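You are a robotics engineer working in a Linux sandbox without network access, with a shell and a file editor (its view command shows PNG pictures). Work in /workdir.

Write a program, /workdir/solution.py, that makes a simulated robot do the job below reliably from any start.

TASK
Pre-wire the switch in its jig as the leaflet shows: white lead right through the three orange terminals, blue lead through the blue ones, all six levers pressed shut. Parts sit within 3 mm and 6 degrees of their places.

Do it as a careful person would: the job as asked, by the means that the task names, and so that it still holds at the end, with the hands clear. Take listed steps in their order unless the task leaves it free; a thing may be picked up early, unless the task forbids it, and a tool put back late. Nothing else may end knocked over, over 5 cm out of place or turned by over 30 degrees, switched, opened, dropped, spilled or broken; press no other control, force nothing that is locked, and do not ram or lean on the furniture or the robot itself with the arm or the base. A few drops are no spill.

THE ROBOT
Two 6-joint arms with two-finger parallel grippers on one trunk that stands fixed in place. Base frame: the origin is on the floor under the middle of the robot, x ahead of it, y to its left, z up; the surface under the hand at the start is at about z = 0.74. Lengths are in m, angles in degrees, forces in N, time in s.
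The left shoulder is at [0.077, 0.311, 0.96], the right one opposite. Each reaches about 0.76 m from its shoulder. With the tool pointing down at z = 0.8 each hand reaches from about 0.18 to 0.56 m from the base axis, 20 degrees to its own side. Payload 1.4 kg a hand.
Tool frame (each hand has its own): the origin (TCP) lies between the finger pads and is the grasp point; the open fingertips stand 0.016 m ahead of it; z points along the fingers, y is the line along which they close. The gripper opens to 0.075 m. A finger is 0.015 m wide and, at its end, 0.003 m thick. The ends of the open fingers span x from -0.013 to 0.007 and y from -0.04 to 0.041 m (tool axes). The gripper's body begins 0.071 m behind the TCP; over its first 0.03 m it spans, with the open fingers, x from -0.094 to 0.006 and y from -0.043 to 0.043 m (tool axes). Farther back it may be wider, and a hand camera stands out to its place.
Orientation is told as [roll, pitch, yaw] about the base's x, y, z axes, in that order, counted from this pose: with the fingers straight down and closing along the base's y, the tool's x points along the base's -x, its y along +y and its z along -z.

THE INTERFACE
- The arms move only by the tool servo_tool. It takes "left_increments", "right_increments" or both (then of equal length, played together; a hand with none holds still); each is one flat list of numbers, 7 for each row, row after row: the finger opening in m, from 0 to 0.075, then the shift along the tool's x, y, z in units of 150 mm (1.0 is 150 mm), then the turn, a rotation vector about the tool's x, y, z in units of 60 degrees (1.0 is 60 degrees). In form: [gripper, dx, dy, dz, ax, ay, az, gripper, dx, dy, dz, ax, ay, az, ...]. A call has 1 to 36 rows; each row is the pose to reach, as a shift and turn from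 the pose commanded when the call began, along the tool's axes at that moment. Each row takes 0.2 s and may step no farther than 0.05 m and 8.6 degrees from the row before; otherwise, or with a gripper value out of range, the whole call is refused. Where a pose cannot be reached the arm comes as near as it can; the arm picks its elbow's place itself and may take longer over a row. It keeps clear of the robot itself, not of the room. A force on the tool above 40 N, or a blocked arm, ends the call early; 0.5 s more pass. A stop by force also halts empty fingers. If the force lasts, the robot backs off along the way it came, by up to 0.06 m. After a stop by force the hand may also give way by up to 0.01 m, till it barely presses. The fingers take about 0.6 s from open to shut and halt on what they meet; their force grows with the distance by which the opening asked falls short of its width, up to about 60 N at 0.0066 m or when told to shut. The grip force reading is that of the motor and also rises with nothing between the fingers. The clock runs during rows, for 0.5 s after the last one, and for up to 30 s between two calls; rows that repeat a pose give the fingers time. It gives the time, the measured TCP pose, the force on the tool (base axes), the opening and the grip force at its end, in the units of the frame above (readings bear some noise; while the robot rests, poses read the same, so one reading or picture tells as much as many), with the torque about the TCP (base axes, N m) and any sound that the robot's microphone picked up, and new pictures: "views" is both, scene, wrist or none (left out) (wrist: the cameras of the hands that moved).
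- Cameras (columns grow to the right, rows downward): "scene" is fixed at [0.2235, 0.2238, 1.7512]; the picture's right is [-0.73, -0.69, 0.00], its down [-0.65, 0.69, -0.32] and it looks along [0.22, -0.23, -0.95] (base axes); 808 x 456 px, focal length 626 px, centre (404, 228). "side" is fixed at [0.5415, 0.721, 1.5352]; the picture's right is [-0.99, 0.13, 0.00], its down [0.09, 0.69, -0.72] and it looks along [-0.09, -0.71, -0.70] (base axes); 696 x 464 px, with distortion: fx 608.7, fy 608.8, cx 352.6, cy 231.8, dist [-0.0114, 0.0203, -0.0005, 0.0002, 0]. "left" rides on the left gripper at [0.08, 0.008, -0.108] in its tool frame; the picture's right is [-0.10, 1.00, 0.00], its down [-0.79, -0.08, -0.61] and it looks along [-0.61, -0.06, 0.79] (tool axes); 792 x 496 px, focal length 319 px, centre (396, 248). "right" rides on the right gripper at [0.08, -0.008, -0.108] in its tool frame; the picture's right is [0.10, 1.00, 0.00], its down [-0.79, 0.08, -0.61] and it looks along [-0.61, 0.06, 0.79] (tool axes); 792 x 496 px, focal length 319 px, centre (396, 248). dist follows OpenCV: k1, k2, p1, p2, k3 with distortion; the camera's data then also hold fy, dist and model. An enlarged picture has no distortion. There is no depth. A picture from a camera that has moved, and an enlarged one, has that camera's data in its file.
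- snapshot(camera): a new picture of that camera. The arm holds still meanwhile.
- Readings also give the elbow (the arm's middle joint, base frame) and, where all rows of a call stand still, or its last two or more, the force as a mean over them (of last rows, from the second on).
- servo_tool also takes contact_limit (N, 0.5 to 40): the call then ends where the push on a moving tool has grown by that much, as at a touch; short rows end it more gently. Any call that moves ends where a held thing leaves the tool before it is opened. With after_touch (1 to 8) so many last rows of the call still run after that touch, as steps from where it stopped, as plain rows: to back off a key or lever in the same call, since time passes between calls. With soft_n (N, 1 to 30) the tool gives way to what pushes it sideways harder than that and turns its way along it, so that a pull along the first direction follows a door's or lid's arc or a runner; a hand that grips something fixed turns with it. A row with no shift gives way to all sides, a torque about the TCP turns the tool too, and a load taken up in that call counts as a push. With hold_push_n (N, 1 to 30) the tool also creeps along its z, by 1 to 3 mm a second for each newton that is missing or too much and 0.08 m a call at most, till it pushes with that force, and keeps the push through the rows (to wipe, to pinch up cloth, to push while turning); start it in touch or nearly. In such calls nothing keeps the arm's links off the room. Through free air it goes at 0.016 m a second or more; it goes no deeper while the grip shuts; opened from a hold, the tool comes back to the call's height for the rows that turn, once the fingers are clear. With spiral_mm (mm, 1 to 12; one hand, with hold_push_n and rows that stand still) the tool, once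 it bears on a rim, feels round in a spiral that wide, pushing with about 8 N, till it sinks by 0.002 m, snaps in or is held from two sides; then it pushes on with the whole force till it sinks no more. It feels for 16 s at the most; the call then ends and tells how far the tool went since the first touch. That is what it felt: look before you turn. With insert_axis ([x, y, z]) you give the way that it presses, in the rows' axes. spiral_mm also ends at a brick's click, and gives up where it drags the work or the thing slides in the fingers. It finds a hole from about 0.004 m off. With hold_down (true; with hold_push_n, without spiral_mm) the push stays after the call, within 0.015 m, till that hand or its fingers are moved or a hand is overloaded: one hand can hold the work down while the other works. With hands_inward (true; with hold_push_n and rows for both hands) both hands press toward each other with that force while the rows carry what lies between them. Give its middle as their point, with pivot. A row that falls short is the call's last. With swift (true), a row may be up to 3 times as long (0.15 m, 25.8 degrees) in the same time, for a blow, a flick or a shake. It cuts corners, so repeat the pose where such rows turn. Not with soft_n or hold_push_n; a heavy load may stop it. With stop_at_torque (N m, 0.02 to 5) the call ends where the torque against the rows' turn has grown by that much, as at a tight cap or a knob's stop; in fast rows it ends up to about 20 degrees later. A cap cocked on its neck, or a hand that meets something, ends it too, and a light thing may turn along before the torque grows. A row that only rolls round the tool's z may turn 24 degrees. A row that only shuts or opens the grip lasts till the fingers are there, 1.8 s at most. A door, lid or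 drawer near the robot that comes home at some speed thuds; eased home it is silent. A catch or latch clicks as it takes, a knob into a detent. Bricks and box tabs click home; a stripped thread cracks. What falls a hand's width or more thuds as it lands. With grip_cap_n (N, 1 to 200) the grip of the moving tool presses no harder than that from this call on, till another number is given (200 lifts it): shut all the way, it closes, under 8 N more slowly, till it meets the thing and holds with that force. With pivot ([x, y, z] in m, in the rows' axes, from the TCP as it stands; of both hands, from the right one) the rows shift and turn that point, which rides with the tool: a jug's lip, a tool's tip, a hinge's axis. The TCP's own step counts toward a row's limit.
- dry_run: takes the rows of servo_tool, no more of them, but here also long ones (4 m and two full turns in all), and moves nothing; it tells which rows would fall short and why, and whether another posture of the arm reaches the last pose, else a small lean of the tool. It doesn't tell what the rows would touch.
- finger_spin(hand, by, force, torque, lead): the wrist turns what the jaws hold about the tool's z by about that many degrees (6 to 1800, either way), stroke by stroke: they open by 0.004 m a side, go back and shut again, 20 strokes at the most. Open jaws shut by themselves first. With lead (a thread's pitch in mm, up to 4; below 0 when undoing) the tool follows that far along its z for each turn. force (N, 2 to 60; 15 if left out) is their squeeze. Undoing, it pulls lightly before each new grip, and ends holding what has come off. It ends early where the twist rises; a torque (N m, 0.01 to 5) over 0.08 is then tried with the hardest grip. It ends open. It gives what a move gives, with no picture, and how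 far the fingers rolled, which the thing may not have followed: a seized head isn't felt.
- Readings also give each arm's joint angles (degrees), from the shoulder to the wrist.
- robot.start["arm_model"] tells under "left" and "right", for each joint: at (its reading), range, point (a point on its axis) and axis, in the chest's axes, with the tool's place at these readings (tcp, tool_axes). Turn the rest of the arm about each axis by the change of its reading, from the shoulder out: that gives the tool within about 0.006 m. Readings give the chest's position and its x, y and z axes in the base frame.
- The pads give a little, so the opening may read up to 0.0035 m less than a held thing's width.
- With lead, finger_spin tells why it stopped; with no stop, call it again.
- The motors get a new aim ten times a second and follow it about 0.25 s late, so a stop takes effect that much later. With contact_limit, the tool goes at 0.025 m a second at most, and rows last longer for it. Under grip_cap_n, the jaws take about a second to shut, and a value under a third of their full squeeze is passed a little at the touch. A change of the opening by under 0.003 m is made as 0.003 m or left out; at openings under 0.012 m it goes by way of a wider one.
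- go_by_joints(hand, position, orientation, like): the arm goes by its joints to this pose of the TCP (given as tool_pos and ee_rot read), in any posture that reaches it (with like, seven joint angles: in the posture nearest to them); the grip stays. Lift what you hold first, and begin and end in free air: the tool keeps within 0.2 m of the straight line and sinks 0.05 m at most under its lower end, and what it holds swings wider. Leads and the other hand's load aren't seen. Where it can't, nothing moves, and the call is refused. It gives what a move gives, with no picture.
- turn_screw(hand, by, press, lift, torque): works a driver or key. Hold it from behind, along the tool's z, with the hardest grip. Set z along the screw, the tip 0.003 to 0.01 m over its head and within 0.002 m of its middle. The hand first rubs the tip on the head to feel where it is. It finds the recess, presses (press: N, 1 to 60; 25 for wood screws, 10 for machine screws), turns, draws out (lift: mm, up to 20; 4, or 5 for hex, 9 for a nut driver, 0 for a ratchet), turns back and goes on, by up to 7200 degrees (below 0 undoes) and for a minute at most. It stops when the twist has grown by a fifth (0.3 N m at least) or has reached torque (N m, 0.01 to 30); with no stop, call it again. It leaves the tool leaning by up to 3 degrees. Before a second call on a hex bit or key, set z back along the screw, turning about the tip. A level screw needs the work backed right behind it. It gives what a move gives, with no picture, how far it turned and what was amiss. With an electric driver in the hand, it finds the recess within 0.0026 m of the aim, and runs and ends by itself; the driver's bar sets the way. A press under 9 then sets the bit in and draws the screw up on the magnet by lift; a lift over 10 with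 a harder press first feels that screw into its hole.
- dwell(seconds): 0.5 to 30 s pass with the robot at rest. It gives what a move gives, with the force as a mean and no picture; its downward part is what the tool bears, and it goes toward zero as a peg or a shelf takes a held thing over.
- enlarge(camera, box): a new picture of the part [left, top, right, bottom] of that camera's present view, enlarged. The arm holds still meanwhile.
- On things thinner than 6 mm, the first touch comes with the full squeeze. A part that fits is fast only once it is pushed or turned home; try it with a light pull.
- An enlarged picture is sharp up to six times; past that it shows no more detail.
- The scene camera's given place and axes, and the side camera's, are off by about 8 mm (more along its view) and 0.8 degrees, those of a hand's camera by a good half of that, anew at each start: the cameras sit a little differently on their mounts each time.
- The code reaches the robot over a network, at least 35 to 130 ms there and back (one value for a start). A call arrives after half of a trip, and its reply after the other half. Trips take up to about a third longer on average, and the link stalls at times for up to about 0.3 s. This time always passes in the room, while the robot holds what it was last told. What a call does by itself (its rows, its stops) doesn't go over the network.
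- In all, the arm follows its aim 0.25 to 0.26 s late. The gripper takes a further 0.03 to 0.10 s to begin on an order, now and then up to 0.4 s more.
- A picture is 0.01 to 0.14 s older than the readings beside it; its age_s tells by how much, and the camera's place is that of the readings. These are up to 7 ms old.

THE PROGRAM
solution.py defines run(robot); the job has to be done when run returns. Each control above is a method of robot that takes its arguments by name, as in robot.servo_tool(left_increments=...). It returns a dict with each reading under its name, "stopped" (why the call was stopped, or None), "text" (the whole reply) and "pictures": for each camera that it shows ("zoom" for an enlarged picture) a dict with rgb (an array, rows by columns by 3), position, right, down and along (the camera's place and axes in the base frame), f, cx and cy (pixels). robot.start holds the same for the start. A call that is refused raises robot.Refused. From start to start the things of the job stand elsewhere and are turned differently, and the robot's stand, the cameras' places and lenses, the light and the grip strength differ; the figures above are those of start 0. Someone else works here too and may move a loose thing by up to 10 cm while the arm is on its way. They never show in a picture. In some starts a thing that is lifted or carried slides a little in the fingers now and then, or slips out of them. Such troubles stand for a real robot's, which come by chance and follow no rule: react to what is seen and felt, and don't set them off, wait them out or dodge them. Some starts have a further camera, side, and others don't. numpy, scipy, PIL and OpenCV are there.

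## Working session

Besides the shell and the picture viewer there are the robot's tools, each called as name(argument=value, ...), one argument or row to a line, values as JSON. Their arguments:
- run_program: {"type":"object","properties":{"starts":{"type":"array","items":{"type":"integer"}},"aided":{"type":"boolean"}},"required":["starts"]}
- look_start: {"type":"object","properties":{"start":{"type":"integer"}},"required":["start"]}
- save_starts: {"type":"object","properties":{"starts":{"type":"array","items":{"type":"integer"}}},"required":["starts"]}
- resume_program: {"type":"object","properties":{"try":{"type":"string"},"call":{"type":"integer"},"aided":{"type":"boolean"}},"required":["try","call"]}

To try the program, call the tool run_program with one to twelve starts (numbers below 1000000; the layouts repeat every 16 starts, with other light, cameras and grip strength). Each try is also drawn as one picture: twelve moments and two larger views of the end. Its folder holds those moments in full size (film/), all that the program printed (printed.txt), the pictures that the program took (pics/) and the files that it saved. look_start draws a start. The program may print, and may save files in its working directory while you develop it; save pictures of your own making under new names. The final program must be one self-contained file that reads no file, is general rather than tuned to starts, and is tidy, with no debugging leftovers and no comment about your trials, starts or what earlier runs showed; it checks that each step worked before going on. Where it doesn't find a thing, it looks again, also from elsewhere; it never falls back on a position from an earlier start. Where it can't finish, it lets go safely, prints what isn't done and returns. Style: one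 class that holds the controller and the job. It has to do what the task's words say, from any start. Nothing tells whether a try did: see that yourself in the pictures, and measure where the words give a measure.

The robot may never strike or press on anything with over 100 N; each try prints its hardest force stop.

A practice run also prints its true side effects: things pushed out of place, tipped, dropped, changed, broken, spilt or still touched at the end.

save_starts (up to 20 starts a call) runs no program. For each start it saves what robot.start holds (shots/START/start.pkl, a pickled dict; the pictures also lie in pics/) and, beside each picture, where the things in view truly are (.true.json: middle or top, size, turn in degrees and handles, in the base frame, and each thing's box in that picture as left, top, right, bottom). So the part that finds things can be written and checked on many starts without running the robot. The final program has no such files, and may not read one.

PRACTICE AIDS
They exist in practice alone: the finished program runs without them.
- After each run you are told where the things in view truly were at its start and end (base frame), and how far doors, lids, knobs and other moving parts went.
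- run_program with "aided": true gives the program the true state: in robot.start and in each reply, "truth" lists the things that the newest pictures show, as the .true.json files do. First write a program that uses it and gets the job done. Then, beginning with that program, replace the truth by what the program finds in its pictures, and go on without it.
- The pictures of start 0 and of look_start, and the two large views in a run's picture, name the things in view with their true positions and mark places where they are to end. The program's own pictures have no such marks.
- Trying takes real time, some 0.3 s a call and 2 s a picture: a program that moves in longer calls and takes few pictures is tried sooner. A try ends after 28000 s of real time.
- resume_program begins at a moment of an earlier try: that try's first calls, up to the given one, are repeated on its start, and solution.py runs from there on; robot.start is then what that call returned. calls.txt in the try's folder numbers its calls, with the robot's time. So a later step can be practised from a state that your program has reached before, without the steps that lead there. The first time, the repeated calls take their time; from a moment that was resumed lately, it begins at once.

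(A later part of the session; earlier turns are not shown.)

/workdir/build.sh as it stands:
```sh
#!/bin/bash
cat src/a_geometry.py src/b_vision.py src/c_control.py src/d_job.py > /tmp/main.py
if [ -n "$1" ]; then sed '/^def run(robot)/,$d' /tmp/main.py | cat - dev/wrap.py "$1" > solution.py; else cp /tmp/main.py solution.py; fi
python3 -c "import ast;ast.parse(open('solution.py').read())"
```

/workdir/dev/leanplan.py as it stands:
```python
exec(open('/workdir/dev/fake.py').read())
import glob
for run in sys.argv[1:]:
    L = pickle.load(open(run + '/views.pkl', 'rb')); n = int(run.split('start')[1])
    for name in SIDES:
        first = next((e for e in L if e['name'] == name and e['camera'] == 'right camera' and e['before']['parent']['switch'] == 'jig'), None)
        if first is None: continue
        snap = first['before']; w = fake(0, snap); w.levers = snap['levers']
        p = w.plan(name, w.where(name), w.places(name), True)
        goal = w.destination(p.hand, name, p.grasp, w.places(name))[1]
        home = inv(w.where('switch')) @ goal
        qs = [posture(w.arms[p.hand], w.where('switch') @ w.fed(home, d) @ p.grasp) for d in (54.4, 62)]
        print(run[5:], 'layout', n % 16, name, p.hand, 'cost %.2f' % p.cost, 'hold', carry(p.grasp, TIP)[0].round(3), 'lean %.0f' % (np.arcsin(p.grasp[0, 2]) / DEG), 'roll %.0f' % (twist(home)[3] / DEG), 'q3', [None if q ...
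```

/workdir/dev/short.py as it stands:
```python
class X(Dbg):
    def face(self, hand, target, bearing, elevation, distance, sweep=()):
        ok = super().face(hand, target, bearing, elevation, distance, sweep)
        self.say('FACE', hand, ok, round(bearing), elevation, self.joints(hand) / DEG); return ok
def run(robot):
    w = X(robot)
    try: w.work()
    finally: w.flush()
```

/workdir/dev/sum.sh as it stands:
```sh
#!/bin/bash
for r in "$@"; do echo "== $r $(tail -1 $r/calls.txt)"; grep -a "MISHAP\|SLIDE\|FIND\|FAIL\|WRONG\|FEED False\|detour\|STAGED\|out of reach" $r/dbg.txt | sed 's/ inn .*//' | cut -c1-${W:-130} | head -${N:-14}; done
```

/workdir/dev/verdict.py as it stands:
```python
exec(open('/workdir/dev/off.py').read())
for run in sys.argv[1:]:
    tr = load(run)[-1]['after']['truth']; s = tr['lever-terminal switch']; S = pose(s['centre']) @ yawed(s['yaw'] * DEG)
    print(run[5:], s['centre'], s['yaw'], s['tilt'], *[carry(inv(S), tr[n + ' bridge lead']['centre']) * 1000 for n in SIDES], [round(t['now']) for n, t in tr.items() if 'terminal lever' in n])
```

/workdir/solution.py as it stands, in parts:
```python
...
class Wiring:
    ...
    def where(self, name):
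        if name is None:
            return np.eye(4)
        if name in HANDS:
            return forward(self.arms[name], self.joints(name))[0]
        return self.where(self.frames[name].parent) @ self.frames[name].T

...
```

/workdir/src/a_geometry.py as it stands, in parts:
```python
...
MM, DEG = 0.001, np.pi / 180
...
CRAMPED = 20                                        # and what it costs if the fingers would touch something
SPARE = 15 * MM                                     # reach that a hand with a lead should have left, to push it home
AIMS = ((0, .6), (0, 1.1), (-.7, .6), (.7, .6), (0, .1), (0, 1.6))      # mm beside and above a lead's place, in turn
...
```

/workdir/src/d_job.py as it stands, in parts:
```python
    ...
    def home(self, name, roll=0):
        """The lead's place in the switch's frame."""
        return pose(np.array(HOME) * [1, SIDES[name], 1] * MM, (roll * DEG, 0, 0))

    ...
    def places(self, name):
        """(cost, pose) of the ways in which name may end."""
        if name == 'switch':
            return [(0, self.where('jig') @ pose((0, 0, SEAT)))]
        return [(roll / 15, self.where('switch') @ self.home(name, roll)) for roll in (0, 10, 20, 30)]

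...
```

```bash
cd /workdir && python3 - <<'E'
p='src/d_job.py'; s=open(p).read()
s=s.replace("return [(roll / 15, self.where('switch') @ self.home(name, roll)) for roll in (0, 10, 20, 30)]","return [(cost, self.where('switch') @ self.home(name, roll)) for roll, cost in ROLLS.items()]")
open(p,'w').write(s)
p='src/a_geometry.py'; s=open(p).read()
s=s.replace("SPARE = 15 * MM  ","ROLLS = {0: 0, 10: 0.7, 20: 1.3, 30: 2.4}           # and rolling the hand round its lead (degrees) to reach farther\nSPARE = 15 * MM  ")
open(p,'w').write(s)
E
python3 dev/viewplan.py src runs/071_start312 runs/071_start552 runs/071_start537 runs/070_start521 runs/070_start518; python3 dev/leanplan.py runs/071_start312 runs/071_start537; ./build.sh dev/short.py; sed -n 56,70p solution.py
```

```text
 8 white right roll 30 b   70 e 22 d 0.42 hid 0.00 | b   30 e 45 d 0.42 hid 0.00 t 0.2
 8  blue right roll 20 b   70 e 32 d 0.42 hid 0.00 | b   60 e 35 d 0.42 hid 0.00 t 0.1
 8 white right roll 30 b   70 e 22 d 0.42 hid 0.00 | b   30 e 45 d 0.42 hid 0.00 t 0.2
 8  blue right roll 20 b   70 e 32 d 0.42 hid 0.00 | b   60 e 35 d 0.42 hid 0.00 t 0.1
 9 white right roll 20 b   70 e 32 d 0.42 hid 0.00 | b   30 e 35 d 0.42 hid 0.10 t 0.3
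 9  blue right roll 20 b   70 e 32 d 0.42 hid 0.00 | b   30 e 35 d 0.42 hid 0.15 t 0.3
 9 white right roll 20 b   70 e 32 d 0.42 hid 0.00 | b   30 e 35 d 0.42 hid 0.10 t 0.3
 9  blue right roll 20 b   70 e 32 d 0.42 hid 0.00 | b   30 e 35 d 0.42 hid 0.15 t 0.3
 6 white right roll 20 b   70 e 32 d 0.46 hid 0.00 | b   10 e 35 d 0.38 hid 0.00 t 0.2
 6  blue right roll 10 b   70 e 32 d 0.46 hid 0.00 | b   60 e 35 d 0.42 hid 0.00 t 0.1
071_start312 layout 8 white right cost 3.40 hold 0.033 lean -10 roll 30 q3 [65, 63]
071_start312 layout 8 blue right cost 2.47 hold 0.033 lean -10 roll 20 q3 [58, 55]
071_start537 layout 9 white right cost 2.17 hold 0.033 lean -0 roll 20 q3 [52, 48]
071_start537 layout 9 blue right cost 1.41 hold 0.033 lean -0 roll 20 q3 [60, 57]
# How the job is done.
ROUNDS = 24                                         # steps and recoveries before it is given up
LOW_Z, SAFE_Z = BENCH_Z + 0.075, BENCH_Z + 0.135    # the TCP travels this high: with a load over bare bench, and else
JAWS = {'switch': (0.04, WIDE), 'white': (0.001, 0.016), 'blue': (0.001, 0.016)}    # openings: least in a hold, before
DETOUR = 5                                          # what setting a thing down for a new grasp costs in planning
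CRAMPED = 20                                        # and what it costs if the fingers would touch something
ROLLS = {0: 0, 10: 0.7, 20: 1.3, 30: 2.4}           # and rolling the hand round its lead (degrees) to reach farther
SPARE = 15 * MM                                     # reach that a hand with a lead should have left, to push it home
AIMS = ((0, .6), (0, 1.1), (-.7, .6), (.7, .6), (0, .1), (0, 1.6))      # mm beside and above a lead's place, in turn
VIEWPOINTS = ((70, 32), (60, 45), (100, 35))        # bearings against the switch and elevations for watching a lead
ASTRIDE = 0.017                                     # the opening at which the fingers fit between the levers
ON_BENCH = np.array([0, 0, -4])                     # N that keep the fingertips down as they shut on a flat-lying lead
HOLD_DOWN = {1: 14, -1: 17}                         # N along each side's levers that keep the switch flat in its jig

# The pictures.
```

run_program(
  starts=[312,521,537,520],
  aided=true,
)

```text
start 312: the program ran to its end; ended at 397 s after 238 calls; force stops 0; side effects: none; picture: runs/072_start312/film.png
truly, at the start (base frame, m): lever-terminal switch middle [0.496, 0.293, 0.754], turned 73.0 degrees; white bridge lead middle [0.502, -0.09, 0.765], turned -90.0 degrees; blue bridge lead middle [0.458, -0.09, 0.765], turned -90.0 degrees; third orange terminal lever middle [0.482, 0.277, 0.776], turned to 60.0 degrees (shut 0.0, open 60.0); second orange terminal lever middle [0.487, 0.296, 0.776], turned to 60.0 degrees (shut 0.0, open 60.0); third blue terminal lever middle [0.5, 0.272, 0.776], turned to 60.0 degrees (shut 0.0, open 60.0); first orange terminal lever middle [0.493, 0.315, 0.776], turned to 60.0 degrees (shut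 0.0, open 60.0); second blue terminal lever middle [0.505, 0.29, 0.776], turned to 60.0 degrees (shut 0.0, open 60.0); first blue terminal lever middle [0.511, 0.309, 0.776], turned to 60.0 degrees (shut 0.0, open 60.0); cream switch module middle [0.47, 0.38, 0.757], turned -90.0 degrees; white socket module middle [0.47, 0.435, 0.757], turned -90.0 degrees; white pigtail middle [0.562, 0.418, 0.788], turned -90.0 degrees; yellow pigtail middle [0.598, 0.386, 0.788], turned -90.0 degrees; brown pigtail middle [0.562, 0.452, 0.788], turned -90.0 degrees; grey bell push module middle [0.47, 0.49, 0.757], turned -90.0 degrees; black pigtail middle [0.598, 0.418, 0.788], turned -90.0 degrees
truly, at the end (base frame, m): lever-terminal switch middle [0.525, 0.1, 0.772], turned -91.0 degrees; white bridge lead middle [0.535, 0.07, 0.781], turned -92.0 degrees; blue bridge lead middle [0.513, 0.07, 0.781], turned -91.0 degrees; white socket module middle [0.47, 0.435, 0.757], turned -90.0 degrees; grey bell push module middle [0.47, 0.49, 0.757], turned -90.0 degrees; cream switch module middle [0.47, 0.38, 0.757], turned -90.0 degrees; brown pigtail middle [0.562, 0.452, 0.788], turned -90.0 degrees; white pigtail middle [0.562, 0.418, 0.788], turned -90.0 degrees; red pigtail middle [0.561, 0.484, 0.788], turned -90.0 degrees; green pigtail middle [0.597, 0.45, 0.788], turned -90.0 degrees; blue pigtail middle [0.597, 0.483, 0.788], turned -90.0 degrees; black pigtail middle [0.598, 0.418, 0.788], turned -90.0 degrees; yellow pigtail middle [0.598, 0.386, 0.788], turned -90.0 degrees; third blue terminal lever middle [0.512, 0.12, 0.787], turned to 0.0 degrees (shut 0.0, open 60.0)
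truly, parts that move: third orange terminal lever turns from 0 (shut) to 60 (open) degrees: 60 at the start, 0 to 60 on the way, 0 at the end; second orange terminal lever turns from 0 (shut) to 60 (open) degrees: 60 at the start, 0 to 60 on the way, -0 at the end; third blue terminal lever turns from 0 (shut) to 60 (open) degrees: 60 at the start, 0 to 60 on the way, 0 at the end; first orange terminal lever turns from 0 (shut) to 60 (open) degrees: 60 at the start, 0 to 60 on the way, -0 at the end; second blue terminal lever turns from 0 (shut) to 60 (open) degrees: 60 at the start, 0 to 60 on the way, 0 at the end; first blue terminal lever turns from 0 (shut) to 60 (open) degrees: 60 at the start, 0 to 60 on the way, 0 at the end

start 521: the program ran to its end; ended at 466 s after 276 calls; force stops 0; side effects: none; picture: runs/072_start521/film.png
truly, at the start (base frame, m): lever-terminal switch middle [0.502, 0.3, 0.754], turned 178.0 degrees; white bridge lead middle [0.452, -0.09, 0.765], turned -90.0 degrees; blue bridge lead middle [0.408, -0.09, 0.765], turned -90.0 degrees; grey bell push module middle [0.42, 0.49, 0.757], turned -90.0 degrees; white socket module middle [0.42, 0.435, 0.757], turned -90.0 degrees; cream switch module middle [0.42, 0.38, 0.757], turned -90.0 degrees; red pigtail middle [0.511, 0.484, 0.788], turned -90.0 degrees; brown pigtail middle [0.512, 0.452, 0.788], turned -90.0 degrees; white pigtail middle [0.512, 0.418, 0.788], turned -90.0 degrees; first blue terminal lever middle [0.482, 0.31, 0.776], turned to 60.0 degrees (shut 0.0, open 60.0); blue pigtail middle [0.547, 0.483, 0.788], turned -90.0 degrees; green pigtail middle [0.547, 0.45, 0.788], turned -90.0 degrees; first orange terminal lever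 middle [0.482, 0.291, 0.776], turned to 60.0 degrees (shut 0.0, open 60.0); black pigtail middle [0.548, 0.418, 0.788], turned -90.0 degrees; second blue terminal lever middle [0.502, 0.309, 0.776], turned to 60.0 degrees (shut 0.0, open 60.0); yellow pigtail middle [0.548, 0.386, 0.788], turned -90.0 degrees
truly, at the end (base frame, m): lever-terminal switch middle [0.476, 0.1, 0.772], turned -90.0 degrees; white bridge lead middle [0.486, 0.069, 0.781], turned -91.0 degrees; blue bridge lead middle [0.465, 0.069, 0.781], turned -91.0 degrees; white socket module middle [0.42, 0.435, 0.757], turned -90.0 degrees; grey bell push module middle [0.42, 0.49, 0.757], turned -90.0 degrees; cream switch module middle [0.42, 0.38, 0.757], turned -90.0 degrees; brown pigtail middle [0.512, 0.452, 0.788], turned -90.0 degrees; red pigtail middle [0.511, 0.484, 0.788], turned -90.0 degrees; white pigtail middle [0.512, 0.418, 0.788], turned -90.0 degrees; green pigtail middle [0.547, 0.45, 0.788], turned -90.0 degrees; blue pigtail middle [0.547, 0.483, 0.788], turned -90.0 degrees; black pigtail middle [0.548, 0.418, 0.788], turned -90.0 degrees; yellow pigtail middle [0.548, 0.386, 0.788], turned -90.0 degrees; third blue terminal lever middle [0.462, 0.12, 0.787], turned to 0.0 degrees (shut 0.0, open 60.0); third orange terminal lever middle [0.489, 0.12, 0.787], turned to 0.0 degrees (shut 0.0, open 60.0); second blue terminal lever middle [0.462, 0.1, 0.787], turned to 0.0 degrees (shut 0.0, open 60.0)
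truly, parts that move: first blue terminal lever turns from 0 (shut) to 60 (open) degrees: 60 at the start, 0 to 60 on the way, 0 at the end; first orange terminal lever turns from 0 (shut) to 60 (open) degrees: 60 at the start, 0 to 60 on the way, -0 at the end; second blue terminal lever turns from 0 (shut) to 60 (open) degrees: 60 at the start, 0 to 60 on the way, 0 at the end; second orange terminal lever turns from 0 (shut) to 60 (open) degrees: 60 at the start, 0 to 60 on the way, -0 at the end; third orange terminal lever turns from 0 (shut) to 60 (open) degrees: 60 at the start, 0 to 60 on the way, 0 at the end; third blue terminal lever turns from 0 (shut) to 60 (open) degrees: 60 at the start, 0 to 60 on the way, 0 at the end
Mishap: the switch lies badly in the fingers

start 537: the program ran to its end; ended at 372 s after 236 calls; force stops 0; side effects: none; picture: runs/072_start537/film.png
truly, at the start (base frame, m): lever-terminal switch middle [0.501, 0.3, 0.754], turned 178.0 degrees; white bridge lead middle [0.452, -0.09, 0.765], turned -90.0 degrees; blue bridge lead middle [0.408, -0.09, 0.765], turned -90.0 degrees; grey bell push module middle [0.42, 0.49, 0.757], turned -90.0 degrees; white socket module middle [0.42, 0.435, 0.757], turned -90.0 degrees; cream switch module middle [0.42, 0.38, 0.757], turned -90.0 degrees; red pigtail middle [0.511, 0.484, 0.788], turned -90.0 degrees; brown pigtail middle [0.511, 0.452, 0.788], turned -90.0 degrees; white pigtail middle [0.512, 0.418, 0.788], turned -90.0 degrees; first blue terminal lever middle [0.482, 0.31, 0.776], turned to 60.0 degrees (shut 0.0, open 60.0); blue pigtail middle [0.547, 0.484, 0.788], turned -90.0 degrees; green pigtail middle [0.547, 0.45, 0.788],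 turned -90.0 degrees; first orange terminal lever middle [0.482, 0.291, 0.776], turned to 60.0 degrees (shut 0.0, open 60.0); black pigtail middle [0.548, 0.418, 0.788], turned -90.0 degrees; second blue terminal lever middle [0.502, 0.309, 0.776], turned to 60.0 degrees (shut 0.0, open 60.0); yellow pigtail middle [0.548, 0.386, 0.788], turned -90.0 degrees
truly, at the end (base frame, m): lever-terminal switch middle [0.475, 0.1, 0.772], turned -90.0 degrees; white bridge lead middle [0.486, 0.07, 0.781], turned -91.0 degrees; blue bridge lead middle [0.465, 0.069, 0.781], turned -91.0 degrees; white socket module middle [0.42, 0.435, 0.757], turned -90.0 degrees; grey bell push module middle [0.42, 0.49, 0.757], turned -90.0 degrees; cream switch module middle [0.42, 0.38, 0.757], turned -90.0 degrees; brown pigtail middle [0.511, 0.452, 0.788], turned -90.0 degrees; white pigtail middle [0.512, 0.418, 0.788], turned -90.0 degrees; red pigtail middle [0.511, 0.484, 0.788], turned -90.0 degrees; green pigtail middle [0.547, 0.45, 0.788], turned -90.0 degrees; black pigtail middle [0.548, 0.418, 0.788], turned -90.0 degrees; blue pigtail middle [0.547, 0.484, 0.788], turned -90.0 degrees; yellow pigtail middle [0.548, 0.386, 0.788], turned -90.0 degrees; third blue terminal lever middle [0.462, 0.12, 0.787], turned to 0.0 degrees (shut 0.0, open 60.0); third orange terminal lever middle [0.489, 0.12, 0.787], turned to -0.0 degrees (shut 0.0, open 60.0); second blue terminal lever middle [0.462, 0.1, 0.787], turned to 0.0 degrees (shut 0.0, open 60.0)
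truly, parts that move: first blue terminal lever turns from 0 (shut) to 60 (open) degrees: 60 at the start, 0 to 60 on the way, 0 at the end; first orange terminal lever turns from 0 (shut) to 60 (open) degrees: 60 at the start, 0 to 60 on the way, -0 at the end; second blue terminal lever turns from 0 (shut) to 60 (open) degrees: 60 at the start, 0 to 60 on the way, 0 at the end; second orange terminal lever turns from 0 (shut) to 60 (open) degrees: 60 at the start, 0 to 60 on the way, -0 at the end; third orange terminal lever turns from 0 (shut) to 60 (open) degrees: 60 at the start, 0 to 60 on the way, -0 at the end; third blue terminal lever turns from 0 (shut) to 60 (open) degrees: 60 at the start, 0 to 60 on the way, 0 at the end

start 520: the program ran to its end; ended at 397 s after 243 calls; force stops 0; side effects: none; picture: runs/072_start520/film.png
truly, at the start (base frame, m): lever-terminal switch middle [0.496, 0.293, 0.754], turned 73.0 degrees; white bridge lead middle [0.502, -0.09, 0.765], turned -90.0 degrees; blue bridge lead middle [0.458, -0.09, 0.765], turned -90.0 degrees; grey bell push module middle [0.47, 0.49, 0.757], turned -90.0 degrees; white socket module middle [0.47, 0.435, 0.757], turned -90.0 degrees; cream switch module middle [0.47, 0.38, 0.757], turned -90.0 degrees; first orange terminal lever middle [0.493, 0.315, 0.776], turned to 60.0 degrees (shut 0.0, open 60.0); second orange terminal lever middle [0.487, 0.296, 0.776], turned to 60.0 degrees (shut 0.0, open 60.0); red pigtail middle [0.561, 0.484, 0.788], turned -90.0 degrees; brown pigtail middle [0.561, 0.453, 0.788], turned -90.0 degrees; third orange terminal lever middle [0.481, 0.277, 0.776], turned to 60.0 degrees (shut 0.0, open 60.0); white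 pigtail middle [0.562, 0.418, 0.788], turned -90.0 degrees; first blue terminal lever middle [0.511, 0.309, 0.776], turned to 60.0 degrees (shut 0.0, open 60.0); second blue terminal lever middle [0.505, 0.291, 0.776], turned to 60.0 degrees (shut 0.0, open 60.0); third blue terminal lever middle [0.499, 0.272, 0.776], turned to 60.0 degrees (shut 0.0, open 60.0); blue pigtail middle [0.597, 0.484, 0.788], turned -90.0 degrees
truly, at the end (base frame, m): lever-terminal switch middle [0.524, 0.101, 0.772], turned -90.0 degrees; white bridge lead middle [0.535, 0.07, 0.781], turned -90.0 degrees; blue bridge lead middle [0.513, 0.07, 0.781], turned -91.0 degrees; white socket module middle [0.47, 0.435, 0.757], turned -90.0 degrees; grey bell push module middle [0.47, 0.49, 0.757], turned -90.0 degrees; cream switch module middle [0.47, 0.38, 0.757], turned -90.0 degrees; brown pigtail middle [0.561, 0.453, 0.788], turned -90.0 degrees; white pigtail middle [0.562, 0.418, 0.788], turned -90.0 degrees; red pigtail middle [0.561, 0.484, 0.788], turned -90.0 degrees; green pigtail middle [0.597, 0.45, 0.788], turned -90.0 degrees; blue pigtail middle [0.597, 0.484, 0.788], turned -90.0 degrees; black pigtail middle [0.598, 0.418, 0.788], turned -90.0 degrees; yellow pigtail middle [0.598, 0.386, 0.788], turned -90.0 degrees
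truly, parts that move: first orange terminal lever turns from 0 (shut) to 60 (open) degrees: 60 at the start, 0 to 60 on the way, -0 at the end; second orange terminal lever turns from 0 (shut) to 60 (open) degrees: 60 at the start, 0 to 60 on the way, -0 at the end; third orange terminal lever turns from 0 (shut) to 60 (open) degrees: 60 at the start, 0 to 60 on the way, 0 at the end; first blue terminal lever turns from 0 (shut) to 60 (open) degrees: 60 at the start, 0 to 60 on the way, 0 at the end; second blue terminal lever turns from 0 (shut) to 60 (open) degrees: 60 at the start, 0 to 60 on the way, 0 at the end; third blue terminal lever turns from 0 (shut) to 60 (open) degrees: 60 at the start, 0 to 60 on the way, 0.2 at the end
```

```bash
cd /workdir && dev/sum.sh runs/072_*; python3 dev/verdict.py runs/072_*; grep -aE "FACE left.* 32 |LEVERS WRONG|tilt [1-9]" runs/072_*/dbg.txt | cut -c1-200; ./build.sh; awk 'length>120' solution.py | wc -l; rm -rf src_v10; cp -r src src_v10; cp solution.py /tmp/final_v10.py; tail -5 solution.py
```

```text
== runs/072_start312 238 396.6 s snapshot
  42.8 v14 left camera jig FAIL share 0.00 n 0
  42.8 v14 left camera rack FAIL share 0.00 n 0
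  45.3 v15 left camera jig FAIL share 0.00 n 0
  45.3 v15 left camera rack FAIL share 0.00 n 0
== runs/072_start520 243 397.3 s snapshot
  42.5 v15 left camera rack FAIL share 0.00 n 0
  45.0 v16 left camera jig FAIL share 0.00 n 0
  45.0 v16 left camera rack FAIL share 0.00 n 0
== runs/072_start521 276 465.8 s snapshot
  40.3 v15 left camera rack FAIL share 0.00 n 0
  42.9 v16 left camera rack FAIL share 0.00 n 0
  53.2 MISHAP the switch lies badly in the fingers
  63.7 v18 left camera jig FAIL share 0.00 n 0
  66.0 v19 left camera jig FAIL share 0.00 n 0
  80.7 v20 left camera jig FAIL share 0.00 n 0
  97.3 v26 left camera jig FAIL share 0.00 n 0
 178.0 FEED False (0, 0.6) from [-3.4   0.54  0.17] to [-8.66 -0.11 -1.91]
== runs/072_start537 236 371.5 s snapshot
  37.2 v14 left camera rack FAIL share 0.00 n 0
  39.6 v15 left camera rack FAIL share 0.00 n 0
072_start312 [0.525, 0.1, 0.772] -91.0 0 [29.82 10.52  9.  ] [ 30.2  -11.47   9.  ] [0, 0, 0, 0, 0, 0]
072_start520 [0.524, 0.101, 0.772] -90.0 0 [31. 11.  9.] [ 31. -11.   9.] [0, 0, 0, 0, 0, 0]
072_start521 [0.476, 0.1, 0.772] -90.0 0 [31. 10.  9.] [ 31. -11.   9.] [0, 0, 0, 0, 0, 0]
072_start537 [0.475, 0.1, 0.772] -90.0 0 [30. 11.  9.] [ 31. -10.   9.] [0, 0, 0, 0, 0, 0]
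runs/072_start312/dbg.txt: 109.2 FACE left True -20 32 [ 36.18 -28.53 147.41  17.62 101.21  12.24]
runs/072_start312/dbg.txt: 174.8 ST [60, 14, 60, 60, 60, 60] [0.524, 0.1, 0.773] tilt 6
runs/072_start312/dbg.txt: 266.0 FACE left True -20 32 [ 36.12 -19.9  128.36  37.54  98.93  13.8 ]
runs/072_start312/dbg.txt: 329.4 ST [22, 0, 60, 0, 60, 0] [0.525, 0.1, 0.772] tilt 1
runs/072_start520/dbg.txt: 111.6 FACE left True -20 32 [ 36.32 -26.55 147.85  14.72 100.75  11.82]
runs/072_start520/dbg.txt: 171.3 ST [60, 17, 60, 60, 60, 60] [0.524, 0.101, 0.772] tilt 2
runs/072_start520/dbg.txt: 226.7 ST [60, 0, 60, 0, 60, 16] [0.524, 0.101, 0.773] tilt 5
runs/072_start520/dbg.txt: 262.7 FACE left True -20 32 [ 36.59 -19.33 129.85  35.5   99.05  13.63]
runs/072_start520/dbg.txt: 385.0 ST [0, 0, 0, 0, 20, 0] [0.525, 0.101, 0.772] tilt 1
runs/072_start521/dbg.txt: 163.4 FACE left True -20 32 [ 44.34 -25.92 130.2   43.18 103.01  20.12]
runs/072_start521/dbg.txt: 238.5 ST [60, 10, 60, 60, 60, 60] [0.474, 0.101, 0.774] tilt 9
runs/072_start521/dbg.txt: 293.9 ST [60, 0, 60, 0, 60, 20] [0.474, 0.101, 0.772] tilt 1
runs/072_start521/dbg.txt: 329.7 FACE left True -20 32 [ 55.96 -34.72 129.61  55.44 109.05  30.7 ]
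runs/072_start521/dbg.txt: 453.5 ST [0, 0, 0, 0, 28, 0] [0.476, 0.1, 0.772] tilt 1
runs/072_start537/dbg.txt:  93.1 FACE left True -20 32 [ 47.23 -26.69 132.46  42.31 104.52  22.9 ]
runs/072_start537/dbg.txt: 163.6 ST [60, 19, 60, 60, 60, 60] [0.474, 0.101, 0.772] tilt 1
runs/072_start537/dbg.txt: 186.8 ST [60, 0, 60, 12, 60, 60] [0.473, 0.101, 0.774] tilt 8
runs/072_start537/dbg.txt: 213.5 ST [60, 0, 60, 0, 60, 18] [0.474, 0.101, 0.772] tilt 3
runs/072_start537/dbg.txt: 247.4 FACE left True -20 32 [ 51.48 -29.88 133.34  45.6  106.75  26.71]
0
            print('Not done:', words)


def run(robot):
    Wiring(robot).work()
```

```bash
cd /workdir && for f in runs/05[4-9]*/dbg.txt runs/06*/dbg.txt runs/07*/dbg.txt; do echo -n "$(dirname $f | cut -c6-): "; grep -a " ST " $f | awk '{printf "%s ", $NF}'; echo; done | awk 'NF>1'
```

```text
054_start303: 2 3 0 0 0 1 
054_start308: 0 1 0 0 1 0 
054_start310: 0 1 0 0 0 0 
054_start402: 7 8 4 0 12 0 1 0 0 
054_start408: 0 0 2 0 0 0 
054_start424: 1 2 2 0 0 0 
055_start331: 0 1 4 0 0 0 
055_start332: 0 0 7 0 0 0 
055_start333: 0 0 3 0 9 0 0 0 
055_start334: 0 0 2 1 0 0 
056_start331: 7 0 6 0 0 0 
056_start333: 0 9 0 0 0 0 
056_start335: 5 0 0 0 0 0 
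056_start344: 6 1 0 12 0 0 0 
058_start333: 0 5 0 0 0 0 
058_start344: 4 0 0 1 0 0 
058_start346: 0 1 0 0 2 0 
058_start347: 1 4 0 0 0 0 
058_start348: 4 0 0 0 0 2 
058_start350: 0 3 0 0 0 0 
058_start351: 0 0 0 0 0 0 
058_start352: 0 0 2 0 1 2 
060_start518: 6 0 0 0 0 0 
064_start520: 0 0 3 0 0 0 
064_start521: 1 3 0 1 0 1 
069_start312: 0 0 0 0 0 1 
069_start520: 3 0 0 0 0 0 
069_start521: 0 7 0 0 0 15 1 
069_start536: 8 8 0 0 0 0 
069_start537: 0 0 5 8 0 0 
070_start312: 10 0 3 0 0 0 
070_start518: 1 0 0 2 0 0 
070_start521: 0 0 0 0 0 0 
070_start533: 9 10 2 0 0 1 
070_start537: 2 0 3 0 9 0 0 
070_start552: 0 5 0 0 0 4 
071_start312: 0 3 1 0 0 1 
071_start344: 6 0 0 0 0 0 
071_start520: 6 0 3 0 2 0 0 
071_start537: 0 0 0 0 0 0 
071_start552: 1 5 4 0 0 0 
072_start312: 6 0 0 1 0 0 
072_start520: 2 0 5 0 0 1 
072_start521: 9 0 1 0 0 1 
072_start537: 1 8 3 0 0 0 
```

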